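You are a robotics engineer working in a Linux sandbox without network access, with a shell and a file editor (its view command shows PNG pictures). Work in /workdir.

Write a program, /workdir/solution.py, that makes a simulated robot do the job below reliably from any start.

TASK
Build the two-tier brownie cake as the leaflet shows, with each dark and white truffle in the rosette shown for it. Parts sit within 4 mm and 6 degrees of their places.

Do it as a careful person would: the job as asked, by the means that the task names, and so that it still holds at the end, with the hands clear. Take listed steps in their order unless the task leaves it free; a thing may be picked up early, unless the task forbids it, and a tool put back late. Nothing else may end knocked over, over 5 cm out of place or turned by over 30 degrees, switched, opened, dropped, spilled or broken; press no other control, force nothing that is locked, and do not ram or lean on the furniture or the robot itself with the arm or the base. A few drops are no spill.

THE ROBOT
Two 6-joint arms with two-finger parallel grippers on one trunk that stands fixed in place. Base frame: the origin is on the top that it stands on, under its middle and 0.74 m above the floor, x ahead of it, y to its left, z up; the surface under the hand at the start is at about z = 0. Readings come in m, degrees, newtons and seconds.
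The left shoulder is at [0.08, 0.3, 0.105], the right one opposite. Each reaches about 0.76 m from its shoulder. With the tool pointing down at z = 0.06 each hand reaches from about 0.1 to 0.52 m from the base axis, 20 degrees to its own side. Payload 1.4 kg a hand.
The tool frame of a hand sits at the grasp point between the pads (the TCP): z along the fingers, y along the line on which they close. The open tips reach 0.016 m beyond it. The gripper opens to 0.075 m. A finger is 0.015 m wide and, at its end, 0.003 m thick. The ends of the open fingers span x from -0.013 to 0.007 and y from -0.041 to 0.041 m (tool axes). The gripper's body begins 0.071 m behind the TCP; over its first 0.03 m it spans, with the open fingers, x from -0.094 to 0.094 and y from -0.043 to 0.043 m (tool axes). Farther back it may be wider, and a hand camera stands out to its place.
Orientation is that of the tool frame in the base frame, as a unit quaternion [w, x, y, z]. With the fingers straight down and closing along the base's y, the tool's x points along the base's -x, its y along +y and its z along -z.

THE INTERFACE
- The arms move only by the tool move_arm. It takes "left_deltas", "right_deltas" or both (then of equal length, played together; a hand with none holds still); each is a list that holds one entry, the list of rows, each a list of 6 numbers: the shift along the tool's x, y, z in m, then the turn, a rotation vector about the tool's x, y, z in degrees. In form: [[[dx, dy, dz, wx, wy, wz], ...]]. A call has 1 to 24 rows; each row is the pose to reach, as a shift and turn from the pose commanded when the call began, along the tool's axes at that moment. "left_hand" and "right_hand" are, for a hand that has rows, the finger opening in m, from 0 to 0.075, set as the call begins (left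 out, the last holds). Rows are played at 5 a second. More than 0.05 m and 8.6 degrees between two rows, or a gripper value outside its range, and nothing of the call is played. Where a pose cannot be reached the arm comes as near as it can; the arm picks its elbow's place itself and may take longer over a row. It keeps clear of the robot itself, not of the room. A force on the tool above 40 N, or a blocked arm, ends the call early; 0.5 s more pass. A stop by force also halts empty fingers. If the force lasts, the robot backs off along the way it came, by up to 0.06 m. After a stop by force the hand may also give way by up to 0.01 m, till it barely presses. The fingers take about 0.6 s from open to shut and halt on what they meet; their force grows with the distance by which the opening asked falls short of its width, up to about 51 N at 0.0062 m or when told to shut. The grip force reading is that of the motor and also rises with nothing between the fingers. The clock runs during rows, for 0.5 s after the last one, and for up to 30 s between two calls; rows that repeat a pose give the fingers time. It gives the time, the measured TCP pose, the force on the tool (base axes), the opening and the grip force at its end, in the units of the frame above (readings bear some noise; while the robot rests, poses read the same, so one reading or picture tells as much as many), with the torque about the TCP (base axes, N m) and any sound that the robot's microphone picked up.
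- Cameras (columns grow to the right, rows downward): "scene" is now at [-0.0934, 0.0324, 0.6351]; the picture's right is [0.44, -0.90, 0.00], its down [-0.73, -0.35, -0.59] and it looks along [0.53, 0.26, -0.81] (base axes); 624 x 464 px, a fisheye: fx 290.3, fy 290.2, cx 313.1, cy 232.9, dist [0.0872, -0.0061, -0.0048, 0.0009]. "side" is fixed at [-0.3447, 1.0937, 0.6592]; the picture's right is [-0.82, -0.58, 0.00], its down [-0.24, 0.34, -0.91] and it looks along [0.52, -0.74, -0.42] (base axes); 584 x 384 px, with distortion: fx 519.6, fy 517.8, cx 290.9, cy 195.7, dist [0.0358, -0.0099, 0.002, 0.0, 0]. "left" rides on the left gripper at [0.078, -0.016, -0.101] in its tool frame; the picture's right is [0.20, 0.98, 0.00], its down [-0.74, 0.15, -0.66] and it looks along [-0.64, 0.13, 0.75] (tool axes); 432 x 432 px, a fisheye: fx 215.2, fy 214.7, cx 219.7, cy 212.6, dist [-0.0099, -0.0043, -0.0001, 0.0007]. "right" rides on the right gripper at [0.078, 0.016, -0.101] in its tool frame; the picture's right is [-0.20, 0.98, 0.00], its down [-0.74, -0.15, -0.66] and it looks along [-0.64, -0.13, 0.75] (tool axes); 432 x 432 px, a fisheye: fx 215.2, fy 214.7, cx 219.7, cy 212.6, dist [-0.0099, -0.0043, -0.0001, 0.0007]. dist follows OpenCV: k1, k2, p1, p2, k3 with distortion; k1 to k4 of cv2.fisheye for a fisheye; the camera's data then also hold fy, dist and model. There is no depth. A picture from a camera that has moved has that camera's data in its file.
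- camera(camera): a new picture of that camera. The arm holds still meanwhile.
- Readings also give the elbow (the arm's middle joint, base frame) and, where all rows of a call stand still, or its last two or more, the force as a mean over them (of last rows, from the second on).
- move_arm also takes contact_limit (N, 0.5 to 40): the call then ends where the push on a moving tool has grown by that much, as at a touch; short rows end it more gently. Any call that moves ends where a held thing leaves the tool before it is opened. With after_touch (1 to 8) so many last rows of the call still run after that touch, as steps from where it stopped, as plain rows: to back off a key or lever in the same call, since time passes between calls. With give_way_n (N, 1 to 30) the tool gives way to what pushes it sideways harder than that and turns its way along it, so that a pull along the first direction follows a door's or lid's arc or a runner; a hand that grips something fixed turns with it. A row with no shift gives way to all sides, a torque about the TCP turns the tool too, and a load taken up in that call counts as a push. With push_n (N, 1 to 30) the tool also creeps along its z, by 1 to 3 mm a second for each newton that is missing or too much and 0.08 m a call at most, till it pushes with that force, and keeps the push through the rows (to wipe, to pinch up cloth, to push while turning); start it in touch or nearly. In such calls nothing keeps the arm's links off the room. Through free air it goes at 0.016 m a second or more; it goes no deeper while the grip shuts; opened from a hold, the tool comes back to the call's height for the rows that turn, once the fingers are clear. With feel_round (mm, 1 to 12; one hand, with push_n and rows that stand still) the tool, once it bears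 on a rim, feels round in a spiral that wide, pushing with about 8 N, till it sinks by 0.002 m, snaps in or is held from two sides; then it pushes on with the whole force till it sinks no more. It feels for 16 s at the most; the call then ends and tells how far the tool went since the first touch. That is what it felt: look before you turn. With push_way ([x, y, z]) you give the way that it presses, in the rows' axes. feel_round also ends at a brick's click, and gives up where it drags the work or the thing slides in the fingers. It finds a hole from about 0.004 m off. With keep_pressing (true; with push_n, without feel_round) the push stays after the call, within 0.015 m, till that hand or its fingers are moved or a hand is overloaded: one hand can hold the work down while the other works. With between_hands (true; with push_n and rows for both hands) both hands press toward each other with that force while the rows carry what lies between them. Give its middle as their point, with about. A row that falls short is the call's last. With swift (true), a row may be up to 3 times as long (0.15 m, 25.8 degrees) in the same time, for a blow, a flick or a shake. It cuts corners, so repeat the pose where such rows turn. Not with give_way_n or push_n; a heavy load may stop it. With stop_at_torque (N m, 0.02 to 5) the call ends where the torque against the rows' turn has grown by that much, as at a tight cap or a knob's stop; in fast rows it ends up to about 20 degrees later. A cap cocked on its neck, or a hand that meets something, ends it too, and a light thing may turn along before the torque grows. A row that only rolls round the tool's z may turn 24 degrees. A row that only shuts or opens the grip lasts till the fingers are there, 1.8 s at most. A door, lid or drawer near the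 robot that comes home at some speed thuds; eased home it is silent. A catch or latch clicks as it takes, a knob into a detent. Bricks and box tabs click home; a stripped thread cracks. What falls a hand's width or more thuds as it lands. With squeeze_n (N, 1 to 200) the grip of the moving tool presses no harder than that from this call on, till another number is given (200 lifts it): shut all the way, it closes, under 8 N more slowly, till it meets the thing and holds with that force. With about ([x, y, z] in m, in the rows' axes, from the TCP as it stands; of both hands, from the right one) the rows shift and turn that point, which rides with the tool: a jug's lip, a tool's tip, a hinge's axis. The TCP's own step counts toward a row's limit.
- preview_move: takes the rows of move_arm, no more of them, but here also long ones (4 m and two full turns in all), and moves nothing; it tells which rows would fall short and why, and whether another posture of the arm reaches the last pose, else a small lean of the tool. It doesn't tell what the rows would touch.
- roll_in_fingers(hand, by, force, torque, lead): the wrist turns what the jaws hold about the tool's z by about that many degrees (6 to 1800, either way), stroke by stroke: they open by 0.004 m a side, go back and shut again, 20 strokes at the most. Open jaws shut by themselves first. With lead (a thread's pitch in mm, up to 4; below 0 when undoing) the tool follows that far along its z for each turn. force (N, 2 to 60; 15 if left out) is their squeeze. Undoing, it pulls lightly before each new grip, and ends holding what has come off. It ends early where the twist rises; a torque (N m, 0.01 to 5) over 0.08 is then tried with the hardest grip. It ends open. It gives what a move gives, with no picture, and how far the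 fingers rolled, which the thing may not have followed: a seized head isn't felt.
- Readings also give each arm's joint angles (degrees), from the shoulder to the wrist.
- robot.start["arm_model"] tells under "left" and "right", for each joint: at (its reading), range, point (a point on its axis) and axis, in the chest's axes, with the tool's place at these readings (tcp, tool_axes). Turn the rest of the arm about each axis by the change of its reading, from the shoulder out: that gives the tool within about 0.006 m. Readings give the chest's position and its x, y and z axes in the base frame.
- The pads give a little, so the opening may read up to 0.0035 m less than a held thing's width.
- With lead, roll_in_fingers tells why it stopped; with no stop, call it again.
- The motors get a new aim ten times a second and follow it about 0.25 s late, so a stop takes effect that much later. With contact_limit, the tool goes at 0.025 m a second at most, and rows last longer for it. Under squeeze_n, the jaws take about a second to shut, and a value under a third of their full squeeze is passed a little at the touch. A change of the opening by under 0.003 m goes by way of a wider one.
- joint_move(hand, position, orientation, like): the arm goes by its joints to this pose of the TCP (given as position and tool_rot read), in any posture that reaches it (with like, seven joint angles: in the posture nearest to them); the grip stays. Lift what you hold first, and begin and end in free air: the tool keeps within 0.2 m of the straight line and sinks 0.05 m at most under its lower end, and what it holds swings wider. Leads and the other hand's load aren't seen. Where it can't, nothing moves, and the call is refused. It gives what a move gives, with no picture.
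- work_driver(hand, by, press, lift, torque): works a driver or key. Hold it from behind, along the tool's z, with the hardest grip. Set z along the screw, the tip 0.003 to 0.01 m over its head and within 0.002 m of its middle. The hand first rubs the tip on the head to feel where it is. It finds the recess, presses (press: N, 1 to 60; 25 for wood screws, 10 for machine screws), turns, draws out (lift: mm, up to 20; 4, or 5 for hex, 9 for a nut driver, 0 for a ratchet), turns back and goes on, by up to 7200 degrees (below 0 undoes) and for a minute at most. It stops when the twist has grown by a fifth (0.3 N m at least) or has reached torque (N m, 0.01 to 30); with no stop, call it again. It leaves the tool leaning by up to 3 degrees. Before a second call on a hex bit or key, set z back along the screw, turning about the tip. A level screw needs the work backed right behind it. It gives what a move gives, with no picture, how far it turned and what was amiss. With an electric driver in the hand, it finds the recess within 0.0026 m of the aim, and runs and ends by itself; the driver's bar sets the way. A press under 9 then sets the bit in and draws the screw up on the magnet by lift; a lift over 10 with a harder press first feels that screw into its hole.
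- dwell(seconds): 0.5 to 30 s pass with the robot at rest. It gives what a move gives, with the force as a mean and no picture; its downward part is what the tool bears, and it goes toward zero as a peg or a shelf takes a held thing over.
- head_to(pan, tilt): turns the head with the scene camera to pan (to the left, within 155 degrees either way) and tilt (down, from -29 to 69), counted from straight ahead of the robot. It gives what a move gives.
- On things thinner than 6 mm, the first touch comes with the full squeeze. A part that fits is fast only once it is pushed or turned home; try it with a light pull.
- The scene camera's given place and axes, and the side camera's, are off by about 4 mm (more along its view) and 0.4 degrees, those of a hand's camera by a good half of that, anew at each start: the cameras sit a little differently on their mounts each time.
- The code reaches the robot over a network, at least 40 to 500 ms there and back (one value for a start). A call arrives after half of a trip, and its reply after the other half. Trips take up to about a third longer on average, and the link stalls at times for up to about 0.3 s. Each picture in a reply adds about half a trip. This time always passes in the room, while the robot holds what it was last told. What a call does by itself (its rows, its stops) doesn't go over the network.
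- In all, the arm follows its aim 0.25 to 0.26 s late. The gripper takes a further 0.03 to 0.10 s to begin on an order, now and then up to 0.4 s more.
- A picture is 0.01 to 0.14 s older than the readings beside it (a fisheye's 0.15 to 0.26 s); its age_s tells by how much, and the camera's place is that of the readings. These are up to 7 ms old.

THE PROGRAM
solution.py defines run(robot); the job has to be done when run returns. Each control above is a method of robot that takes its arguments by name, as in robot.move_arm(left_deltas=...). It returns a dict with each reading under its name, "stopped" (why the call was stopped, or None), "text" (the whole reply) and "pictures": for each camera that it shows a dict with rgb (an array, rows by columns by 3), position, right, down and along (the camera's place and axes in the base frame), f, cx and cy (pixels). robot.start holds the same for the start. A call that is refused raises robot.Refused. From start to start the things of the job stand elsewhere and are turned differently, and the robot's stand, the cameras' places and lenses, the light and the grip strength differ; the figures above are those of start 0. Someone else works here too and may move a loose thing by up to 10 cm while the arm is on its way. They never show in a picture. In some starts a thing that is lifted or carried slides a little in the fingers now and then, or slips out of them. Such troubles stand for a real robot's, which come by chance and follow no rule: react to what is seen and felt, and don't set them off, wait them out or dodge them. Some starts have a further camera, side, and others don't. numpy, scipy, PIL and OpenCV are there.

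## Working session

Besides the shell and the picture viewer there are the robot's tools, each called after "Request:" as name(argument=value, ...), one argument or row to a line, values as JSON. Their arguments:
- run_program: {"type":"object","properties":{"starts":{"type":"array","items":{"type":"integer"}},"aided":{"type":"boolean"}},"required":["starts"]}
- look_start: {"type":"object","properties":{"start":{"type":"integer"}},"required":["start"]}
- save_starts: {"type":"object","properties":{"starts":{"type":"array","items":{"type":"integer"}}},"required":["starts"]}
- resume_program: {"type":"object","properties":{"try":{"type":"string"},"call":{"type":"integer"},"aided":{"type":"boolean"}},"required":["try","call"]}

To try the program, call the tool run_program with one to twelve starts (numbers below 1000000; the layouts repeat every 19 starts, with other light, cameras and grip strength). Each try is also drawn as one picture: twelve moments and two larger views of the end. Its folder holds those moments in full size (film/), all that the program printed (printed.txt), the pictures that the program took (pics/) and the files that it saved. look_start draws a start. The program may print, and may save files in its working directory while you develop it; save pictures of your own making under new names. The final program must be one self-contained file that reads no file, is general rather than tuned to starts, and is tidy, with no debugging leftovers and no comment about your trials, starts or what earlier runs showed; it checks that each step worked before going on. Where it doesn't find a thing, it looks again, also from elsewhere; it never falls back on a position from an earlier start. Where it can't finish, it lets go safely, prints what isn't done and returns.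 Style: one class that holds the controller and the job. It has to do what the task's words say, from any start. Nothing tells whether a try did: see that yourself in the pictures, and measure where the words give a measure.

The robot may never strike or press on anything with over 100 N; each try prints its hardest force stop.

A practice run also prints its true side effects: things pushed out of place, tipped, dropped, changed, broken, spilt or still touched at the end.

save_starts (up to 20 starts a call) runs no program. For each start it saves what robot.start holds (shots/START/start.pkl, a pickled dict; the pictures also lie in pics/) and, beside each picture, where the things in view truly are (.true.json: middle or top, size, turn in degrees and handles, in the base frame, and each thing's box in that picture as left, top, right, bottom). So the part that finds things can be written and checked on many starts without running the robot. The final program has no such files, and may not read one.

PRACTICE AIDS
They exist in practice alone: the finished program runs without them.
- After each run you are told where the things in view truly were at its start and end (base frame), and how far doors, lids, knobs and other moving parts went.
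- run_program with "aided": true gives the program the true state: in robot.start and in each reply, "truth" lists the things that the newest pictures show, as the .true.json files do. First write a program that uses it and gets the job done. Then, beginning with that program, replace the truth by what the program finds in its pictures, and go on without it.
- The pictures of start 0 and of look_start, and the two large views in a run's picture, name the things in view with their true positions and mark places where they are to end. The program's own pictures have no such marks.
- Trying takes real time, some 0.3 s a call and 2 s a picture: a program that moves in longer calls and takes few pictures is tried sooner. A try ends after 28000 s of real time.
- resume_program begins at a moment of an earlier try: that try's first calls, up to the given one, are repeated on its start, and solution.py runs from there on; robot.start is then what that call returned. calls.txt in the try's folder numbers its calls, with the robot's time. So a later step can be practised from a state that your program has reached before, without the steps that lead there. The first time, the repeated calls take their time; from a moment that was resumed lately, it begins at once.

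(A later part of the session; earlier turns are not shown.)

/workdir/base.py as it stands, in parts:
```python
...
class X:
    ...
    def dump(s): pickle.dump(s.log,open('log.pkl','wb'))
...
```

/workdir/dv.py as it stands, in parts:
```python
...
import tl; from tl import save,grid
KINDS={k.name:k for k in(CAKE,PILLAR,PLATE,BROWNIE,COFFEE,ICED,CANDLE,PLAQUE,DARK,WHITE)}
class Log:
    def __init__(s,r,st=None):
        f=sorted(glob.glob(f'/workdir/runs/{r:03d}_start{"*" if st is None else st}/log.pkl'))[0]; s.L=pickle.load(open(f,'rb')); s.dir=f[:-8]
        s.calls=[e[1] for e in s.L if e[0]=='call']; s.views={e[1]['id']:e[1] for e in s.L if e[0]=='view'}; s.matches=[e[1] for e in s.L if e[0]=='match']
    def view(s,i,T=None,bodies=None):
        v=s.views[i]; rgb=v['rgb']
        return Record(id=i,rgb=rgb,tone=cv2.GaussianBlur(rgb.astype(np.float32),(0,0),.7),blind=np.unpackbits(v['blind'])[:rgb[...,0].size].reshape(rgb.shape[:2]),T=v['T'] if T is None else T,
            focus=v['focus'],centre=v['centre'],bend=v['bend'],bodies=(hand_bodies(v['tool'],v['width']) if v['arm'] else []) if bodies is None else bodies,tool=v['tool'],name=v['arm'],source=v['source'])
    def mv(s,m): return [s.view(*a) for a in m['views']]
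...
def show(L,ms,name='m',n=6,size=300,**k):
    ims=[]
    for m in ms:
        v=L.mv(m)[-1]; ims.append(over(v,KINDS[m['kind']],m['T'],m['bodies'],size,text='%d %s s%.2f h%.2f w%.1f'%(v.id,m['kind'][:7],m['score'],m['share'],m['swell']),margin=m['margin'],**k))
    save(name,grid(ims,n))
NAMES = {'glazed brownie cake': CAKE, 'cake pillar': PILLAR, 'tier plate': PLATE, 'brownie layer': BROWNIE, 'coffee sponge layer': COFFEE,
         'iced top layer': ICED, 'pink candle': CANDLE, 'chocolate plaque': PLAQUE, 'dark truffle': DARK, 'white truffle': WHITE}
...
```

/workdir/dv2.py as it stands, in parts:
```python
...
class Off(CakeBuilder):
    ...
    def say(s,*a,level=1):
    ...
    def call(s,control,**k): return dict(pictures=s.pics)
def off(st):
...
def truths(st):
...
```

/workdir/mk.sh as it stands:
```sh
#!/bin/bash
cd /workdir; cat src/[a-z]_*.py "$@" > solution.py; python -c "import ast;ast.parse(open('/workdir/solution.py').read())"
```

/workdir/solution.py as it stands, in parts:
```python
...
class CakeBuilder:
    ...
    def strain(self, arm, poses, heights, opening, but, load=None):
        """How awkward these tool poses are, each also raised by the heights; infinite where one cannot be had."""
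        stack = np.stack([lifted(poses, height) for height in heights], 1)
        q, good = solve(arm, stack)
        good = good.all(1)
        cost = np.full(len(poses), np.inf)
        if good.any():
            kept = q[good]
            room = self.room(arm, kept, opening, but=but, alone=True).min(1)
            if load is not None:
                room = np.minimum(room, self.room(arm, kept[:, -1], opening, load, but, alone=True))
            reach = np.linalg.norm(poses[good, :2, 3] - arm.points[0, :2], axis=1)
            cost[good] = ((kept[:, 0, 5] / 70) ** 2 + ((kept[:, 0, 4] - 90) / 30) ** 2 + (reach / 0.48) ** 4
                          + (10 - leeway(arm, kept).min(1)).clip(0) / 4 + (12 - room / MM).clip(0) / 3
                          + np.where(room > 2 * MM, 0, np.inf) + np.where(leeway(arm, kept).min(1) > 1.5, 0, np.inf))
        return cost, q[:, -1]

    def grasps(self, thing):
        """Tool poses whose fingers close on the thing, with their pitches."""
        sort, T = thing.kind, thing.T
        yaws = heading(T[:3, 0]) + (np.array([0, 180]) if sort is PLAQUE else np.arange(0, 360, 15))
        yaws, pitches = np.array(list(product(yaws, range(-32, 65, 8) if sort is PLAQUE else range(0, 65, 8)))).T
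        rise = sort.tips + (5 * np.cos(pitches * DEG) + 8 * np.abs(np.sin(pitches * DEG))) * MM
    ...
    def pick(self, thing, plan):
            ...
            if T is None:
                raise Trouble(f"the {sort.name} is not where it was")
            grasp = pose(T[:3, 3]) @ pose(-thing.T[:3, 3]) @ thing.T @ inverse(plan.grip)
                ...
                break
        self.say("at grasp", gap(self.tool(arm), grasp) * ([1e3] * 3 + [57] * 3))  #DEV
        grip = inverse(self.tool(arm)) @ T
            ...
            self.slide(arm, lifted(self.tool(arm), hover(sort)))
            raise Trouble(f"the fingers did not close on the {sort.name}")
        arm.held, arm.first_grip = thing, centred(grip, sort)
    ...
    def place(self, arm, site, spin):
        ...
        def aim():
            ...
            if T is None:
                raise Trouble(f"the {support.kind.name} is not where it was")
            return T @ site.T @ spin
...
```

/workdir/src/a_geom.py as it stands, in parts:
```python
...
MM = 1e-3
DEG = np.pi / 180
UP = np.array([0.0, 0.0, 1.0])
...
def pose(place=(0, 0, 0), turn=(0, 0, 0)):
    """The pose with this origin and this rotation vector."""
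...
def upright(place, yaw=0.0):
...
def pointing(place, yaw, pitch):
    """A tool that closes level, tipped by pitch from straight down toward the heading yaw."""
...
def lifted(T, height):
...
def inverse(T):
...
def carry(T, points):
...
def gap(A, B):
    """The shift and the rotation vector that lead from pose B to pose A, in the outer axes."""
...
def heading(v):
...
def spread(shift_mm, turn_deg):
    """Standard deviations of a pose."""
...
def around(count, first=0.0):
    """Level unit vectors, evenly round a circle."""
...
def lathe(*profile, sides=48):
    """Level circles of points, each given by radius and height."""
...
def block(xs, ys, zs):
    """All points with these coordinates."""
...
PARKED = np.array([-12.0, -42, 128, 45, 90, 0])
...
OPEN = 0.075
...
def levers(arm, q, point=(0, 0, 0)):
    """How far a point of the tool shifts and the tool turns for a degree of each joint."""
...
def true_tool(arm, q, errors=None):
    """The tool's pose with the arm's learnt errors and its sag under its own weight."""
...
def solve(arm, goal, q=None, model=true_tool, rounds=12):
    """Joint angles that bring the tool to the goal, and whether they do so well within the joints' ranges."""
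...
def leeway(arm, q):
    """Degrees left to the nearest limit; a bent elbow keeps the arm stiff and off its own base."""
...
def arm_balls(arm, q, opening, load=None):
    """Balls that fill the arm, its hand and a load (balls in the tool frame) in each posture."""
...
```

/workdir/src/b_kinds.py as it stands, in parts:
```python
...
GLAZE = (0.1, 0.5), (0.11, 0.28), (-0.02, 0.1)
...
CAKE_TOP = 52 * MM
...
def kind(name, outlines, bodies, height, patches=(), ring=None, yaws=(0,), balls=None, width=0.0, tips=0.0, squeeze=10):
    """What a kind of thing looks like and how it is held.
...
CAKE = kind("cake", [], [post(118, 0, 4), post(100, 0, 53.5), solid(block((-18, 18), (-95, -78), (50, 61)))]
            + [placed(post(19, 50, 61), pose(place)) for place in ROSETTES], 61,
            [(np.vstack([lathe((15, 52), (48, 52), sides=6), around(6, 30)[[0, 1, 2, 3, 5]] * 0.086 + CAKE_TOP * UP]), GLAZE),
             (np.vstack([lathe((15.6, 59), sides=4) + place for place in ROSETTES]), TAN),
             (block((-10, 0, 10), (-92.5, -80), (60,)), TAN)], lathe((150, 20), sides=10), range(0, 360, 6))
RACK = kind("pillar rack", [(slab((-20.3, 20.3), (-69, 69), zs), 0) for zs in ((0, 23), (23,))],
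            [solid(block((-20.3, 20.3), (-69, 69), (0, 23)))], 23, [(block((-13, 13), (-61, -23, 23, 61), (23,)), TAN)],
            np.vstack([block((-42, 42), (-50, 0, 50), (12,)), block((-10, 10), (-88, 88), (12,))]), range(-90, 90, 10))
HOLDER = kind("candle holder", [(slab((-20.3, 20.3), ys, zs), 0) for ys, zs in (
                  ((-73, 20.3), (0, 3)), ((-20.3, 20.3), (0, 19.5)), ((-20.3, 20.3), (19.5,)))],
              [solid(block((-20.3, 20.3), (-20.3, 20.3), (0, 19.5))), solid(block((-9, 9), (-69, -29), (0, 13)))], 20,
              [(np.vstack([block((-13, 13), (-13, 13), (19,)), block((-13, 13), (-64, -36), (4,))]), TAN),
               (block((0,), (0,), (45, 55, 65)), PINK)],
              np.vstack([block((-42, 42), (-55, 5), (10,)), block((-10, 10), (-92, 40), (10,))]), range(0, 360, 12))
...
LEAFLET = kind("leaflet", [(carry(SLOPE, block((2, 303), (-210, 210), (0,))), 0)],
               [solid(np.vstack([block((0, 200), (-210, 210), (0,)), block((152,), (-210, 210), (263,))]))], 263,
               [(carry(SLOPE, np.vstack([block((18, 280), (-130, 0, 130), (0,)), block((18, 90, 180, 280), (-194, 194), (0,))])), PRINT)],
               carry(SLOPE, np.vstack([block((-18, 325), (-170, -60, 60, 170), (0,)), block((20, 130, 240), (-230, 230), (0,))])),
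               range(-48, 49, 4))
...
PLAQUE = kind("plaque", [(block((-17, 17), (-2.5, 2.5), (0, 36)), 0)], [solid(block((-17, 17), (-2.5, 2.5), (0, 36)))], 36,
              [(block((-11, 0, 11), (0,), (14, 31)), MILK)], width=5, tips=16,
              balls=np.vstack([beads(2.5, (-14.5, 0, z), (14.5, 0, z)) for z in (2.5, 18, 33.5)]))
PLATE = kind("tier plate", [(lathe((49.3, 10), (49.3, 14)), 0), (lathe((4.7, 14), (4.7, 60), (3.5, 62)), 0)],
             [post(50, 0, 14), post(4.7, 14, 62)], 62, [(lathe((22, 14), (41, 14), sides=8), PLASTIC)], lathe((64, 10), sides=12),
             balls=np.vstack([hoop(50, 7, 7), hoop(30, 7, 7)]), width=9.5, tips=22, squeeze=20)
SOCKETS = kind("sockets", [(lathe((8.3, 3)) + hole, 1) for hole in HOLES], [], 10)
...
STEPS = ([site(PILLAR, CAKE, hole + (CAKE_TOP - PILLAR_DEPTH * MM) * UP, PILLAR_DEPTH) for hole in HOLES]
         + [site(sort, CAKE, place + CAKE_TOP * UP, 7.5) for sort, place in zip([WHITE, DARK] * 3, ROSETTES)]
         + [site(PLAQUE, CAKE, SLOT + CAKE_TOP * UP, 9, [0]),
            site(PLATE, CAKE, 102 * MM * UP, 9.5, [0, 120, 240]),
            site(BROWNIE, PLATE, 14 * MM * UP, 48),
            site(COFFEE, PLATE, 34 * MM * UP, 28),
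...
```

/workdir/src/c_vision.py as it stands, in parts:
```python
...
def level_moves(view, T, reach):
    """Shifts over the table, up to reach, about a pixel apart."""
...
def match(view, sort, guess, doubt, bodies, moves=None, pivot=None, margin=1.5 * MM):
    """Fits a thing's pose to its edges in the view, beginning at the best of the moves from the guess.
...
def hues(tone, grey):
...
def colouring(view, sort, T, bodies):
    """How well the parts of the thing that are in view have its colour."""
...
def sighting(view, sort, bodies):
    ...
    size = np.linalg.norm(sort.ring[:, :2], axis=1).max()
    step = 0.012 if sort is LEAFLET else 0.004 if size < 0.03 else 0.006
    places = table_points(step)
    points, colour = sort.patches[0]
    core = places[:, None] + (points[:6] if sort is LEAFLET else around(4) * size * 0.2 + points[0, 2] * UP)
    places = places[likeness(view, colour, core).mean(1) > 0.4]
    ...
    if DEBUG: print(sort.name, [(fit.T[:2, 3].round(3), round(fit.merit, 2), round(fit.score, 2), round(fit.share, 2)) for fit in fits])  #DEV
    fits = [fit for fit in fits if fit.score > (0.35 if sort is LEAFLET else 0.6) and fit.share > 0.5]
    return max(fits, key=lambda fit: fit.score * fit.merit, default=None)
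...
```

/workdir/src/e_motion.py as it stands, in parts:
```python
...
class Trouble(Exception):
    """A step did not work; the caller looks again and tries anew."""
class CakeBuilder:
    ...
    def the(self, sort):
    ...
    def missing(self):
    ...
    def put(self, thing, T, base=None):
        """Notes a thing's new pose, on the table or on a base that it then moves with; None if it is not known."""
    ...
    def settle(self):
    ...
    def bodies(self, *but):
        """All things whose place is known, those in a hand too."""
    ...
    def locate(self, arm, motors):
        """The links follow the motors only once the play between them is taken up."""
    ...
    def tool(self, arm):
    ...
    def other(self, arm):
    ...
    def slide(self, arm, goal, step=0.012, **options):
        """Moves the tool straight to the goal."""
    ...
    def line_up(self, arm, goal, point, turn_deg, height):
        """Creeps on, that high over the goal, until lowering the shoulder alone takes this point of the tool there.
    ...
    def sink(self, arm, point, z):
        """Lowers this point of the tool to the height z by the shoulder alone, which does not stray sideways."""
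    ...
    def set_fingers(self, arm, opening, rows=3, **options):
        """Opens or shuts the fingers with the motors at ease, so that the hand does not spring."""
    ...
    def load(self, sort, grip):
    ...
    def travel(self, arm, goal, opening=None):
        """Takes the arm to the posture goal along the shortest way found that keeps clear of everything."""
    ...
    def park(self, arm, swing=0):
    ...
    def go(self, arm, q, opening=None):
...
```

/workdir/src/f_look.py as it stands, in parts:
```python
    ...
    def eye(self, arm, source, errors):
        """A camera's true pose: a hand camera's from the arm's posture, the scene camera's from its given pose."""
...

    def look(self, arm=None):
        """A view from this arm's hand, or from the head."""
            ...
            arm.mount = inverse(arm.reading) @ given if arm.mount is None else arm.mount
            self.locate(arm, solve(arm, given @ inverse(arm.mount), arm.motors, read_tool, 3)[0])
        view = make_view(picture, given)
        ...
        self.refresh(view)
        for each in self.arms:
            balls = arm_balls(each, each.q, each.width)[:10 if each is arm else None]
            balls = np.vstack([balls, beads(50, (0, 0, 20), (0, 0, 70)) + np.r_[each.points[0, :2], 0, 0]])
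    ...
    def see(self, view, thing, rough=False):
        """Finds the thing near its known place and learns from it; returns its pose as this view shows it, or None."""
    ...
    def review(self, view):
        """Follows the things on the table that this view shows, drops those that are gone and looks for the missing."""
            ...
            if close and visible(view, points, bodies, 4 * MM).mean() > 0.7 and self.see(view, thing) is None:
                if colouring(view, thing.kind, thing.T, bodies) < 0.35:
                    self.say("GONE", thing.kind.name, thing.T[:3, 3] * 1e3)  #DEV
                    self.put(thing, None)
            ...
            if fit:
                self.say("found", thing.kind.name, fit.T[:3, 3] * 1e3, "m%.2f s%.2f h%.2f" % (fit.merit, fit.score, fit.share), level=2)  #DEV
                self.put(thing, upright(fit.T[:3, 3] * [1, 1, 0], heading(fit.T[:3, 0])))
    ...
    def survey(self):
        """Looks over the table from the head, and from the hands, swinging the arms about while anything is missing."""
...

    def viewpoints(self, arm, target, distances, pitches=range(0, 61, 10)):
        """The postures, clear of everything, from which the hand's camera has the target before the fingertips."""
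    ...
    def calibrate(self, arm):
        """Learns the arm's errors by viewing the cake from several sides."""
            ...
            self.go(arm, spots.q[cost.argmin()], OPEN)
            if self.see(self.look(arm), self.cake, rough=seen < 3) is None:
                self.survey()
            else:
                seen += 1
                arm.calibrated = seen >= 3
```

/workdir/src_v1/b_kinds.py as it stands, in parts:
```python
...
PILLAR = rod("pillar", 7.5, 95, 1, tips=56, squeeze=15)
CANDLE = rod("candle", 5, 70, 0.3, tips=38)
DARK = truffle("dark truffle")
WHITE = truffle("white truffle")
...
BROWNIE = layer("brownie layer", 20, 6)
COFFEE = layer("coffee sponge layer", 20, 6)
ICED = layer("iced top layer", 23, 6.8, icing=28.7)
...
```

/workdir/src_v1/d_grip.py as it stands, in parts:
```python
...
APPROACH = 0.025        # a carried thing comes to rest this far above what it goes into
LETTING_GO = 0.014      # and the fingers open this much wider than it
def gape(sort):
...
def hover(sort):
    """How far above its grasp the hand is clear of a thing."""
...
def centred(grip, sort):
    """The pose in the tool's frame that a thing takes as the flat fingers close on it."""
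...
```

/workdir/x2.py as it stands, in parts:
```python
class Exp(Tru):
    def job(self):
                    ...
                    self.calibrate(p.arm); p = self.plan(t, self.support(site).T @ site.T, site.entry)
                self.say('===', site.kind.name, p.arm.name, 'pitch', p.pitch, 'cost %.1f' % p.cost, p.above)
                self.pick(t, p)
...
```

```bash
cd /workdir && python - <<'E'
s=open('src/b_kinds.py').read()
s=s.replace("[(np.vstack([lathe((15, 52), (48, 52), sides=6), around(6, 30)[[0, 1, 2, 3, 5]] * 0.086 + CAKE_TOP * UP]), GLAZE),",
"[(np.vstack([lathe((48, 52), sides=6), around(6, 30)[[0, 1, 2, 3, 5]] * 0.086 + CAKE_TOP * UP]), GLAZE),")
open('src/b_kinds.py','w').write(s)
s=open('src/c_vision.py').read()
s=s.replace("points[:6] if sort is LEAFLET else around(4) * size * 0.2 + points[0, 2] * UP","points[:6] if large else around(4) * size * 0.2 + points[0, 2] * UP")
s=s.replace("    step = 0.012 if sort is LEAFLET","    large = sort is LEAFLET or sort is CAKE\n    step = 0.012 if sort is LEAFLET")
s=s.replace("fit.score > (0.35 if sort is LEAFLET else 0.6) and fit.share > 0.5","fit.score > (0.4 if large else 0.65) and fit.share > 0.55")
open('src/c_vision.py','w').write(s)
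s=open('src/f_look.py').read()
s=s.replace('''                if colouring(view, thing.kind, thing.T, bodies) < 0.35:
''','''                if colouring(view, thing.kind, thing.T, bodies) < 0.35 or not (view.arm or thing is self.cake):
''')
s=s.replace('''            self.locate(arm, solve(arm, given''','''            self.doubt[arm.slots[:6], arm.slots[:6]] += 0.02 ** 2
            self.locate(arm, solve(arm, given''')
s=s.replace('''            if self.see(self.look(arm), self.cake, rough=seen < 3) is None:
                self.survey()
            else:
                seen += 1
                arm.calibrated = seen >= 3
''','''            if self.see(self.look(arm), self.cake, rough=seen < 3) is None:
                self.say("cake not seen %.2f %.2f" % (self.last.score, self.last.share))  #DEV
                self.survey()
                self.require(self.cake)
            else:
                seen += 1
        arm.calibrated = seen >= 3
''')
s=s.replace('''    def viewpoints(''','''    def require(self, thing):
        if thing.T is None:
            raise Trouble(f"the {thing.kind.name} is not to be seen")

    def viewpoints(''')
open('src/f_look.py','w').write(s)
E
cat > src/g_handle.py <<'E'

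    # -------------------------------------------------------------- planning a move

    def strain(self, arm, poses, heights, opening, but, load=None):
        """How awkward these tool poses are, each also raised by the heights; infinite where one cannot be had."""
        stack = np.stack([lifted(poses, height) for height in heights], 1)
        q, good = solve(arm, stack)
        good = good.all(1)
        cost = np.full(len(poses), np.inf)
        if good.any():
            kept = q[good]
            room = self.room(arm, kept, opening, but=but, alone=True).min(1)
            if load is not None:
                room = np.minimum(room, self.room(arm, kept[:, -1], opening, load, but, alone=True))
            reach = np.linalg.norm(poses[good, :2, 3] - arm.points[0, :2], axis=1)
            cost[good] = ((kept[:, 0, 5] / 70) ** 2 + ((kept[:, 0, 4] - 90) / 30) ** 2 + (reach / 0.48) ** 4
                          + (10 - leeway(arm, kept).min(1)).clip(0) / 4 + (12 - room / MM).clip(0) / 3
                          + np.where(room > 2 * MM, 0, np.inf) + np.where(leeway(arm, kept).min(1) > 1.5, 0, np.inf))
        return cost, q[:, -1]

    def grasps(self, thing):
        """Tool poses whose fingers close on the thing, with their pitches."""
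        sort, T = thing.kind, thing.T
        yaws = heading(T[:3, 0]) + (np.array([0, 180]) if sort is PLAQUE else np.arange(0, 360, 15))
        yaws, pitches = np.array(list(product(yaws, range(-48, 65, 4) if sort is PLAQUE else range(0, 73, 8)))).T
        rise = sort.tips + (5 * np.cos(pitches * DEG) + 8 * np.abs(np.sin(pitches * DEG))) * MM
        return pointing(T[:3, 3] + np.outer(rise, UP), yaws, pitches) @ pose([MM, 0, -11 * MM]), pitches

    def landings(self, arm, thing, grip, seats, entry):
        """How awkward it is to put the thing, held with this grip, in each of the seats."""
        sort = thing.kind
        heights = [6 * MM, entry + 0.01, max(entry + APPROACH, sort.height - sort.tips + 0.008)]
        return self.strain(arm, seats @ inverse(grip), heights, sort.width + LETTING_GO, [thing], self.load(sort, grip))[0]

    def plan(self, thing, seats, entry):
        """The easiest way for one hand to take the thing to one of the seats, or None."""
        sort, best = thing.kind, None
        poses, pitches = self.grasps(thing)
        for arm in self.arms:
            costs, above = self.strain(arm, poses, [2 * MM, hover(sort) / 2, hover(sort)], gape(sort), [thing])
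            costs += ((pitches - 8) / 22) ** 2 + 50 * (not arm.calibrated)
            for failure in thing.failed:
                costs += 10 * (failure.arm is arm) * (np.linalg.norm(gap(poses, failure.grasp)[:, 3:], axis=1) < 20 * DEG)
            tried = set()
            for k in np.argsort(costs)[:np.isfinite(costs).sum()]:
                grip = inverse(poses[k]) @ thing.T
                key = tuple((grip[:3, 0 if sort is PLAQUE else 2] * 2).round(1))
                if key in tried or (best and costs[k] > best.cost):
                    continue
                tried.add(key)
                cost = costs[k] + self.landings(arm, thing, grip, seats, entry).min()
                if cost < (best.cost if best else np.inf):
                    best = Record(cost=cost, thing=thing, arm=arm, grip=grip, grasp=poses[k], above=above[k])
                    best.pitch = pitches[k]  #DEV
        return best

    # -------------------------------------------------------------- picking up

    def pick(self, plan):
        arm, thing, sort = plan.arm, plan.thing, plan.thing.kind
        thing.failed.append(plan)
        self.go(arm, plan.above, OPEN)
        for last in (False, True):
            view = self.look(arm)
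            if not last:
                self.review(view)
            T = None if thing.T is None else self.see(view, thing)
            self.tell("see", thing, T)  #DEV
            if T is None or np.linalg.norm(gap(T, plan.grasp @ plan.grip)[:3]) > 0.025:
                raise Trouble(f"the {sort.name} is not where it was")
            grasp = pose(carry(T, sort.tips * UP[None])[0] - carry(thing.T, sort.tips * UP[None])[0]) @ thing.T @ inverse(plan.grip)
            if self.room(arm, solve(arm, lifted(grasp, 2 * MM), arm.q)[0], gape(sort), but=[thing]) < -2 * MM:
                raise Trouble(f"there is no room round the {sort.name}")
            if not last:
                self.slide(arm, lifted(grasp, hover(sort) - 0.012), opening=gape(sort))
        self.slide(arm, lifted(grasp, 0.008), step=0.008)
        for _ in range(3):
            self.slide(arm, grasp, step=0.004)
            if np.abs(gap(self.tool(arm), grasp)[:3]).max() < 1.2 * MM:
                break
        self.say("at grasp", gap(self.tool(arm), grasp) * ([1e3] * 3 + [57] * 3), level=2)  #DEV
        grip = centred(inverse(self.tool(arm)) @ T, sort)
        self.set_fingers(arm, 0, rows=7, squeeze_n=sort.squeeze)
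        if not sort.width - 5 * MM < arm.width < sort.width + 3 * MM:
            raise Trouble(f"the fingers did not close on the {sort.name}")
        self.put(thing, None)
        arm.held, arm.grip = thing, grip
        self.see_load(self.look(arm), 2, 0.7)
        self.slide(arm, lifted(self.tool(arm), 0.02), step=0.005, rest=0, free=False)
        self.slide(arm, lifted(self.tool(arm), hover(sort) - 0.02))
        thing.failed.pop()

    def see_load(self, view, level=0.7, down=5.0):
        """Measures how the held thing sits between the fingers; level and down are the doubts about that, in mm."""
        arm, sort = view.arm, view.arm.held.kind
        if arm.width < sort.width - 5 * MM:
            raise Trouble(f"the {sort.name} has slipped out")
        axes = upright(view.tool[:3, 3], heading(view.tool[:3, 1]) - 90)
        shifts = np.array(list(product(np.linspace(-2, 2, 7) * level, [0], np.linspace(-3, 2, 31) * down))) * MM
        fit = match(view, sort, view.tool @ arm.grip, spread([level, 0.5, down], [0.6, 2, 0.6]), self.bodies(arm.held),
                    axes @ pose(shifts) @ inverse(axes), axes, 0.6 * MM)
        self.say("load", gap(inverse(axes) @ fit.T, inverse(axes) @ view.tool @ arm.grip) * ([1e3] * 3 + [57] * 3), "s%.2f h%.2f w%.1f" % (fit.score, fit.share, arm.width * 1e3), self.versus(sort, fit.T), level=2)  #DEV
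        if fit.score > 0.4:
            arm.grip = inverse(view.tool) @ fit.T

    def see_sockets(self, arm):
        """Shows the plate's underside to the other hand, to learn how its three sockets are turned."""
        mate, plans = self.other(arm), []
        for place in block((240, 310, 380), np.array([0, 70, 140]) * arm.side, (250, 310)):
            toward = heading(mate.points[0] - place)
            plates = upright(place, toward) @ pose(turn=[0, -22 * DEG, 0]) @ upright([0, 0, 0], np.arange(0.0, 360, 20))
            costs, shown = self.strain(arm, plates @ inverse(arm.grip), [0], arm.width, [], self.load(PLATE, arm.grip))
            yaws, pitches = np.array(list(product(toward + 180 + np.arange(-30, 31, 15), (70, 80, 90, 100)))).T
            more, viewing = self.strain(mate, pointing(place, yaws, pitches) @ pose([0.06, 0, -0.085]), [0], OPEN, [])
            more += ((pitches - 95) / 20) ** 2
            plans.append((costs.min() + more.min(), shown[costs.argmin()], viewing[more.argmin()]))
        for cost, shown, viewing in sorted(plans, key=lambda plan: plan[0])[:4]:
            if np.isfinite(cost):
                self.go(arm, shown)
                self.see_load(self.look(arm))
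                self.travel(mate, viewing, OPEN)
                view, T = self.look(mate, masked=False), self.tool(arm) @ arm.grip
                shifts, yaws = np.linspace(-8, 8, 13) * MM, np.arange(-60.0, 60, 3)
                moves = upright(np.array(list(product(shifts, shifts, [0])))[:, None], yaws).reshape(-1, 4, 4)
                fit = match(view, SOCKETS, T, spread(4, [1.5, 1.5, 60]), [], T @ moves @ inverse(T), T)
                self.say("sockets", gap(inverse(T) @ fit.T, np.eye(4)) * ([1e3] * 3 + [57] * 3), "s%.2f h%.2f yaw %.1f" % (fit.score, fit.share, heading(fit.T[:3, 0])), self.versus(PLATE, fit.T))  #DEV
                if fit.score > 0.6 and fit.share > 0.6:
                    arm.grip = arm.grip @ upright([0, 0, 0], heading((inverse(T) @ fit.T)[:3, 0]))
                    return
        raise Trouble("the plate's sockets could not be seen")
E
cat > src/h_place.py <<'E'

    # -------------------------------------------------------------- putting in place

    def seats(self, site):
        self.require(self.the(site.on))
        return self.the(site.on).T @ site.T @ site.spins

    def see_seat(self, view, site, spin):
        """Where this view shows the place of a part; what it goes on is sought anew if it has been moved."""
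        support = self.the(site.on)
        if support is not self.cake:
            self.see(view, self.cake)
        T = self.see(view, support)
        self.tell("see", support, T)  #DEV
        if T is None:
            raise Trouble(f"the {support.kind.name} is not where it was")
        return T @ site.T @ spin

    def place(self, arm, site):
        thing, seats = arm.held, self.seats(site)
        costs = self.landings(arm, thing, arm.grip, seats, site.entry)
        if not np.isfinite(costs.min()):
            raise Trouble(f"the {thing.kind.name} cannot be put in place as it is held")
        spin, seat = site.spins[costs.argmin()], seats[costs.argmin()]
        self.go(arm, solve(arm, lifted(seat, site.entry + APPROACH) @ inverse(arm.grip))[0])
        for nudge in np.vstack([np.zeros((2, 3)), around(3) * 1.5 * MM, around(3, 60) * 2.5 * MM]):
            for last in (False, True):
                view = self.look(arm)
                self.see_load(view)
                seat = self.see_seat(view, site, spin)
                goal, foot = pose(nudge) @ lifted(seat, site.entry - 0.003) @ inverse(arm.grip), arm.grip[:3, 3]
                if not last:
                    q = solve(arm, goal, arm.q)[0]
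                    self.slide(arm, true_tool(arm, q + np.eye(6)[1] * 0.01 / levers(arm, q, foot)[1, 2]), step=0.005)
            self.line_up(arm, goal, foot, 1.5 if len(site.spins) <= 3 else 8, 0.007)
            self.sink(arm, foot, seat[2, 3] + site.entry - 0.007)
            if self.lower(arm, seat, site.entry):
                break
            self.slide(arm, lifted(seat, site.entry + 0.012) @ inverse(arm.grip), step=0.005)
        else:
            raise Trouble(f"the {thing.kind.name} does not go in")
        self.let_go(arm, self.the(site.on))
        self.inspect(arm, thing, site, spin)

    def lower(self, arm, seat, entry):
        """Lowers the load step by step till it bears; tells whether it has gone in, and not stuck on the rim."""
        def height():
            return (self.tool(arm) @ arm.grip)[2, 3] - seat[2, 3]

        stalls = 0
        self.say("sunk", (self.tool(arm) @ arm.grip - seat)[:3, 3] * 1e3, level=2)  #DEV
        while stalls < 2 and -0.002 < height() < entry - 0.0025:
            before = height()
            self.slide(arm, lifted(seat, max(before - 0.007, -0.005)) @ inverse(arm.grip), step=0.0035, free=False)
            self.say("  down", (self.tool(arm) @ arm.grip - seat)[:3, 3] * 1e3, level=3)  #DEV
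            stalls = stalls + 1 if before - height() < 0.002 else 0
            if stalls and height() < 0.004:
                break
        self.say("seat" if height() < max(0.004, entry - 0.012) else "BLOCKED", (self.tool(arm) @ arm.grip - seat)[:3, 3] * 1e3)  #DEV
        return height() < max(0.004, entry - 0.012)

    def let_go(self, arm, base=None):
        thing = arm.held
        self.set_fingers(arm, 0, rows=1)
        self.put(thing, self.tool(arm) @ arm.grip, base)
        arm.held = None
        self.set_fingers(arm, thing.kind.width + LETTING_GO, rows=4)
        self.slide(arm, lifted(self.tool(arm), 0.012), step=0.005, rest=0)
        self.slide(arm, lifted(self.tool(arm), thing.kind.height - thing.kind.tips - 0.004), opening=thing.kind.width + 0.02)

    def inspect(self, arm, thing, site, spin):
        """Counts the step as done if the part is seen in its place."""
        self.set_fingers(arm, OPEN, rows=2)
        view = self.look(arm)
        seat = self.see_seat(view, site, spin)
        fit = match(view, thing.kind, seat, spread([2.5, 2.5, 1.5], 3), self.bodies(thing), level_moves(view, seat, 0.008))
        self.say("CHECK", thing.kind.name, gap(fit.T, seat) * ([1e3] * 3 + [57] * 3), "s%.2f h%.2f" % (fit.score, fit.share), self.versus(thing.kind, seat))  #DEV
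        support = self.the(site.on)
        self.put(thing, support.T @ site.T @ spin, support)
        thing.site = site

    # -------------------------------------------------------------- the job

    def do_step(self, site):
        arm = next((arm for arm in self.arms if arm.held), None)
        if arm is None:
            if self.missing():
                self.survey()
            seats = self.seats(site)
            plans = [self.plan(thing, seats, site.entry) for thing in self.things
                     if thing.kind is site.kind and thing.site is None and thing.T is not None]
            plan = min(filter(None, plans), key=lambda plan: plan.cost, default=None)
            if plan is None:
                raise Trouble(f"no {site.kind.name} can be taken to its place")
            self.say("===", site.kind.name, plan.arm.name, "pitch", plan.pitch, "cost %.1f" % plan.cost)  #DEV
            arm = plan.arm
            self.pick(plan)
        if site.kind is PLATE:
            self.see_sockets(arm)
        self.place(arm, site)

    def recover(self):
        """After trouble: frees the hands of what they do not hold, raises them and looks over the table."""
        for arm in self.arms:
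            self.set_fingers(arm, 0 if arm.held else arm.opening, rows=2)
            if arm.held and arm.width < arm.held.kind.width - 5 * MM:
                arm.held = None
            if not arm.held and arm.opening == 0:
                self.set_fingers(arm, arm.width + LETTING_GO)
            if self.room(arm, arm.q, arm.width, self.load(arm.held.kind, arm.grip) if arm.held else None) < 0.01:
                self.slide(arm, lifted(self.tool(arm), 0.04), free=False)
        self.survey()

    def undone(self):
        return [site for site in STEPS if not any(thing.site is site for thing in self.things)]

    def build(self):
        self.call("head_to", pan=0, tilt=54)
        troubles, upset = 0, True
        while self.undone() and troubles < 6:
            try:
                if upset:
                    self.recover()
                for arm in self.arms:
                    if not arm.calibrated:
                        self.require(self.cake)
                        self.calibrate(arm)
                self.do_step(self.undone()[0])
                troubles, upset = 0, False
            except Trouble as trouble:
                self.say("TROUBLE", trouble)  #DEV
                troubles, upset = troubles + 1, True
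        for arm in self.arms:
            self.park(arm)
        if self.undone():
            print("Not done:", ", ".join(site.kind.name for site in self.undone()))
E
python - <<'E'
s=open('/workdir/src/f_look.py').read()
s=s.replace("def look(self, arm=None):","def look(self, arm=None, masked=True):").replace("        for each in self.arms:\n            balls = arm_balls(each","        for each in self.arms if masked else []:\n            balls = arm_balls(each")
open('/workdir/src/f_look.py','w').write(s)
E
cat >> dv2.py <<'E'
def filled(st):
    b=off(st); TT=truths(st%19)+truths(st%19+19); C=np.array([t['centre'] for t in TT if t['name']=='pink candle'][0])*[1,1,0]
    b.the(HOLDER).T=pose(C); b.the(RACK).T=pose(C+[.075,.61,0]); b.the(LEAFLET).T=upright(C+[.165,.345,0],0)
    for s in (st%19,st%19+19):
        o=off(s); o.review(o.look())
        if o.the(LEAFLET).T is not None: b.the(LEAFLET).T=o.the(LEAFLET).T
    for t in TT:
        k=NAMES.get(t['name']); T=upright(np.array(t['centre'])*[1,1,0],t['yaw'])
        if k and not any(x.kind is k and x.T is not None and np.linalg.norm(x.T[:3,3]-T[:3,3])<.01 for x in b.things):
            f=[x for x in b.things if x.kind is k and x.T is None and x.base is None]
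            if f: f[0].T=T
    b.settle()
    for a in b.arms: a.calibrated=True; a.q=PARKED.copy()
    return b
E
cat > t6.py <<'E'
from dv2 import *
import time,sys
for st in map(int,sys.argv[1:]) if sys.argv[1:] else range(19):
    b=filled(st); o=''; t0=time.time()
    for site in STEPS:
        seats=b.seats(site); C=[t for t in b.things if t.kind is site.kind and t.site is None]; P=[b.plan(t,seats,site.entry) for t in C if t.T is not None]
        p=min(filter(None,P),key=lambda p:p.cost,default=None); t=p.thing if p else C[0]
        o+=' %s%d/%.0f'%(p.arm.name[0],p.pitch,p.cost) if p else ' NONE-'+site.kind.name[:5]+(str((t.T[:2,3]*1e3).round()) if t.T is not None else '?')
        b.put(t,seats[0],b.the(site.on)); t.site=site
    print(st,o,round(time.time()-t0),flush=True)
E
python t6.py 0 1 2 3 4 5 6 7 8 9 > o1.txt & python t6.py 10 11 12 13 14 15 16 17 18 > o2.txt; wait; cat o1.txt o2.txt
```

```text
0  l16/2 l16/2 l16/1 l8/3 l8/3 r32/8 l16/4 r24/6 r24/4 r16/4 l16/0 l16/6 r32/5 l32/5 r40/3 7
1  l16/2 l16/2 l16/1 l8/3 l16/4 l8/3 l16/4 l24/5 r16/4 r16/4 l16/0 l24/3 l16/4 l48/8 r40/4 7
2  l24/2 l24/3 l32/4 l8/3 l8/3 l8/3 l8/3 l8/4 l8/4 NONE-plaqu[385. -44.] l16/1 l24/4 l32/6 l24/3 l32/2 7
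3  l16/2 l16/2 l16/1 r8/3 r16/4 r24/5 l16/5 l32/6 r8/3 r12/4 l16/3 l32/5 r32/5 r32/4 r40/3 6
4  l16/2 l16/2 l16/1 l8/3 l8/3 l16/4 l8/3 l24/5 l24/5 r20/4 l16/1 l16/3 l48/9 l24/4 l40/4 7
5  l24/2 l24/2 l24/2 l16/3 l8/4 l8/3 l16/4 l8/3 l24/5 NONE-plaqu[ 385. -144.] l16/3 l40/7 l40/7 r48/8 l32/3 7
6  l8/1 l8/1 l8/0 r8/3 r8/4 r16/4 l0/5 r16/4 r32/7 r8/3 l16/5 l24/3 r24/4 r24/3 r32/4 7
7  l24/2 l24/2 l24/2 l8/3 l8/3 l16/4 l16/4 l16/4 r24/5 r24/5 l24/2 l24/3 l24/3 l24/4 l32/3 7
8  l16/2 l16/2 l16/1 l8/3 l8/3 l16/4 l24/4 l24/4 r16/5 r20/5 l16/1 l24/4 r40/7 l24/3 l40/4 7
9  l24/3 l16/2 l24/2 r0/3 r8/3 r16/3 r16/4 r8/4 r16/4 r0/5 r24/2 r24/4 r24/4 r24/4 r32/2 6
10  l16/2 l16/2 l16/1 r16/4 l16/4 l32/6 l16/4 r24/5 r16/5 r20/4 l16/5 l24/3 l32/5 l24/3 l40/4 7
11  l16/2 l16/2 l16/1 r16/4 l16/4 l32/6 l32/6 r24/7 NONE-dark [590. -60.] r20/4 l16/1 NONE-brown[181. 368.] l24/3 l16/5 l40/4 6
12  l16/2 l8/1 l8/0 r8/3 r16/4 l8/4 r24/5 r16/5 r8/3 r12/3 l16/1 l16/7 l24/3 l24/4 r40/5 7
13  l16/2 l16/2 l16/1 l8/4 l16/4 l16/4 l32/6 l0/3 r16/5 r20/4 l24/2 l24/3 l24/3 r40/7 l40/4 7
14  l16/2 l16/2 l16/1 l8/3 r24/5 l24/5 r32/8 r24/5 r8/4 r16/4 l16/0 l24/4 l24/3 l24/4 r40/3 7
15  l16/2 l16/2 l16/1 l16/3 l8/3 r16/3 r16/4 l16/4 l40/11 r32/12 l16/1 l24/3 l24/3 r32/5 r40/4 8
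16  l16/2 l16/2 l16/1 r16/3 r16/4 r24/4 l0/6 r16/4 l32/6 r8/4 l24/2 l24/4 r24/4 r24/3 r32/2 7
17  l16/2 l16/2 l16/1 l32/6 l8/3 r16/3 r16/4 r24/5 l40/9 NONE-plaqu[ 385. -244.] l16/3 l24/3 l24/3 l24/4 r40/3 7
18  l16/2 l16/2 l16/1 r16/3 l16/4 l24/5 l8/4 r8/5 r8/3 r8/4 l24/2 l24/5 r32/4 r32/5 r32/3 8
```

```bash
cd /workdir && cat > dev_base.py <<'E'


# ================================================================== DEV
import pickle, time, traceback
np.set_printoptions(linewidth=200, suppress=True, precision=1)
NAMES = {'glazed brownie cake': CAKE, 'cake pillar': PILLAR, 'tier plate': PLATE, 'brownie layer': BROWNIE, 'coffee sponge layer': COFFEE,
         'iced top layer': ICED, 'pink candle': CANDLE, 'chocolate plaque': PLAQUE, 'dark truffle': DARK, 'white truffle': WHITE}
LOG = []; SAID = []
_match = match
def match(view, sort, guess, doubt, bodies, moves=None, pivot=None, margin=1.5 * MM):
    r = _match(view, sort, guess, doubt, bodies, moves, pivot, margin)
    LOG.append(('match', dict(views=[(view.id, view.T.copy(), view.bodies)], kind=sort.name, guess=guess, doubt=doubt, bodies=[(b.planes.astype('f4'), b.middle, b.radius) for b in bodies if np.linalg.norm(b.middle - guess[:3, 3]) < .15 + b.radius],
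                              reach=moves is not None, pivot=pivot, margin=margin, T=r.T.copy(), score=r.score, share=r.share)))
    return r
class Dev(CakeBuilder):
    calls = 0; clock = 0; truth = []
    def call(self, control, **k):
        self.calls += 1; r = super().call(control, **k); self.clock = r.get('time_s', self.clock)
        if 'truth' in r: self.truth = r['truth']
        if r.get('stopped') or 'thud' in r['text'] or 'click' in r['text']: self.say('NOTE', r.get('stopped'), [l for l in r['text'].split('\n') if 'thud' in l or 'click' in l])
        LOG.append(('call', dict(n=self.calls, control=control, args=k, reply={a: b for a, b in r.items() if a not in ('pictures', 'text')},
                                 arms=[dict(q=a.q.copy(), aim=a.aim.copy(), tool=self.tool(a), errors=a.errors.copy(), grip=a.grip, held=a.held and a.held.kind.name) for a in self.arms])))
        return r
    def look(self, arm=None, **k):
        v = super().look(arm, **k); v.id = self.calls
        LOG.append(('view', dict(id=v.id, rgb=v.rgb, blind=np.packbits(v.blind), T=v.T.copy(), focus=v.focus, centre=v.centre, bend=v.bend, arm=arm and arm.name, source=v.source,
                                 tool=getattr(v, 'tool', None), width=arm and arm.width, truth=self.truth, mount=arm and arm.mount, grey=self.greys[arm.name if arm else 'scene'],
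                                 things=[(t.kind.name, t.T, None if t.base is None else t.base.kind.name, getattr(t, 'local', None), t.site is not None) for t in self.things])))
        return v
    def say(self, *a, level=1):
        SAID.append('%d[%d %.0fs] ' % (level, self.calls, self.clock) + ' '.join(map(str, a)))
    def tell(self, what, thing, T):
        f = getattr(self, 'last', None)
        if f: self.say(what, thing.kind.name, None if T is None or thing.T is None else gap(T, thing.T) * ([1e3] * 3 + [57] * 3), 's%.2f h%.2f chi %.0f%s' % (f.score, f.share, getattr(f, 'surprise', -1), ' MOVED' * getattr(f, 'moved', 0)), level=2 if T is not None else 1)
    def versus(self, sort, T):
        c = T[:3, 3] + T[:3, 2] * sort.height / 2; C = [t for t in self.truth if NAMES.get(t['name']) is sort]
        if not C: return ''
        t = min(C, key=lambda t: np.linalg.norm(c - t['centre'])); return 'TRUE %s tilt %s yaw %s' % (((t['centre'] - c) * 1e3).round(0), t['tilt'], t['yaw'])
def run(robot):
    b = Dev(robot); t = time.process_time()
    try: b.build()
    except Exception: b.say('CRASH', traceback.format_exc()[-1200:])
    b.say('cpu', round(time.process_time() - t)); pickle.dump(LOG, open('log.pkl', 'wb')); open('said.txt', 'w').write('\n'.join(SAID) + '\n')
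    print(SAID[-1], 'troubles', sum('TROUBLE' in s for s in SAID), 'crash' * any('CRASH' in s for s in SAID))
E
python - <<'E'
s=open('/workdir/dv.py').read()
s=s.replace("s.matches=[e[1] for e in s.L if e[0]=='match']","s.matches=[e[1] for e in s.L if e[0]=='match']\n        for m in s.matches: m['bodies']=[Record(planes=b[0].astype(float),middle=b[1],radius=b[2]) if type(b) is tuple else b for b in m['bodies']]")
s=s.replace("(CAKE,PILLAR,PLATE,","(RACK,HOLDER,LEAFLET,SOCKETS,CAKE,PILLAR,PLATE,")
s=s.replace("'%d %s s%.2f h%.2f w%.1f'%(v.id,m['kind'][:7],m['score'],m['share'],m['swell'])","'%d %s s%.2f h%.2f'%(v.id,m['kind'][:7],m['score'],m['share'])")
s=s.replace("source=v['source'])","source=v['source'],hue=hues(cv2.GaussianBlur(rgb.astype(np.float32),(0,0),.7),v.get('grey',128)))")
open('/workdir/dv.py','w').write(s)
E
./mk.sh dev_base.py; cat fake.py | head -50
```

```text
# crude offline stand-in to catch coding errors: perfect kinematics with dead band, black pictures
import sys,pickle; exec(open('/workdir/solution.py').read())
import tl
class Fake:
    class Refused(Exception): pass
    def __init__(s,n):
        s.start=tl.load(n); s.start['truth']=tl.truth(n); s.A={h:make_arm(h,s.start) for h in('left','right')}; s.q={h:np.array(s.start[h+'_joint angles'])[JOINTS] for h in s.A}; s.aim=dict(s.q); s.w={h:.075 for h in s.A}; s.t=0
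        s.m={h:inverse(read_tool(s.A[h],s.q[h]))@camera_pose(s.start['pictures'][h]) for h in s.A}
    def rep(s):
        r=dict(stopped=None,time_s=s.t)
        for h in s.A:
            T=read_tool(s.A[h],s.q[h]); r[h+'_position']=T[:3,3]; r[h+'_tool_rot']=np.roll(Rotation.from_matrix(T[:3,:3]).as_quat(),1); r[h+'_joint angles']=np.insert(s.q[h],2,0).tolist(); r[h+'_grip_width']=s.w[h]
        return r
    def to(s,h,T):
        s.aim[h]=solve(s.A[h],T,s.aim[h],read_tool)[0]; s.q[h]=s.q[h].clip(s.aim[h]-FRICTION,s.aim[h]+FRICTION); s.t+=.2
    def joint_move(s,hand,position,orientation,like): s.to(hand,pose(position,Rotation.from_quat(np.roll(orientation,-1)).as_rotvec())); return s.rep()
    def head_to(s,**k): return s.rep()
    def move_arm(s,**k):
        for h in s.A:
            if h+'_deltas' in k:
                T=read_tool(s.A[h],s.aim[h]); s.w[h]=k.get(h+'_hand',s.w[h])
                for r in k[h+'_deltas'][0]: s.to(h,T@pose(r[:3],np.array(r[3:])*DEG))
        return s.rep()
    def camera(s,camera):
        p=dict(s.start['pictures'][camera])
        if camera!='scene': T=read_tool(s.A[camera],s.q[camera])@s.m[camera]; p.update(position=T[:3,3],right=T[:3,0],down=T[:3,1],along=T[:3,2])
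        return dict(pictures={camera:p},truth=s.start['truth'])
if __name__=='__main__':
    import os; os.chdir('/tmp'); run(Fake(int(sys.argv[1])))
```

Request:
run_program(
  starts=[39],
  aided=true,
)

```text
start 39: the program ran to its end; ended at 748 s after 373 calls; force stops 0; side effects: none; picture: runs/015_start39/film.png
truly, at the start (base frame, m): glazed brownie cake middle [0.319, 0.134, 0.031], turned -87.0 degrees; cake pillar middle [0.46, 0.46, 0.052], turned -90.0 degrees; cake pillar middle [0.46, 0.415, 0.052], turned -90.0 degrees; cake pillar middle [0.46, 0.37, 0.052], turned -90.0 degrees; tier plate middle [0.269, 0.354, 0.031], turned 94.0 degrees; brownie layer middle [0.269, 0.474, 0.01], turned 25.0 degrees; coffee sponge layer middle [0.5, 0.089, 0.01], turned -106.0 degrees; iced top layer middle [0.227, -0.312, 0.013], turned -119.0 degrees; pink candle middle [0.385, -0.195, 0.039], turned -90.0 degrees; chocolate plaque middle [0.385, -0.244, 0.022], turned -90.0 degrees; dark truffle middle [0.344, -0.088, 0.011], turned -60.0 degrees; white truffle middle [0.119, 0.035, 0.011], turned 129.0 degrees; dark truffle middle [0.132, -0.172, 0.011], turned -57.0 degrees; white truffle middle [0.167, -0.066, 0.011], turned 26.0 degrees; dark truffle middle [0.465, -0.318, 0.011], turned -2.0 degrees; white truffle middle [0.495, -0.02, 0.011], turned 97.0 degrees
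truly, at the end (base frame, m): glazed brownie cake middle [0.319, 0.134, 0.031], turned -87.0 degrees; cake pillar middle [0.34, 0.08, 0.059], turned -124.0 degrees; cake pillar middle [0.301, 0.162, 0.064], turned -178.0 degrees; cake pillar middle [0.352, 0.135, 0.064], turned -177.0 degrees; tier plate middle [0.269, 0.354, 0.031], turned 94.0 degrees; brownie layer middle [0.269, 0.474, 0.01], turned 25.0 degrees; coffee sponge layer middle [0.5, 0.089, 0.01], turned -106.0 degrees; iced top layer middle [0.227, -0.312, 0.013], turned -119.0 degrees; pink candle middle [0.385, -0.195, 0.039], turned -90.0 degrees; chocolate plaque middle [0.385, -0.244, 0.022], turned -90.0 degrees; dark truffle middle [0.315, 0.209, 0.063], turned -27.0 degrees; white truffle middle [0.075, 0.0, 0.011], turned 128.0 degrees; dark truffle middle [0.385, 0.099, 0.063], turned -12.0 degrees; white truffle middle [0.32, 0.059, 0.067], turned 51.0 degrees; dark truffle middle [0.465, -0.318, 0.011], turned -2.0 degrees; white truffle middle [0.384, 0.175, 0.063], turned 72.0 degrees
Not done: white truffle, dark truffle, plaque, tier plate, brownie layer, coffee sponge layer, iced top layer, candle
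1[373 747s] cpu 26 troubles 7
```

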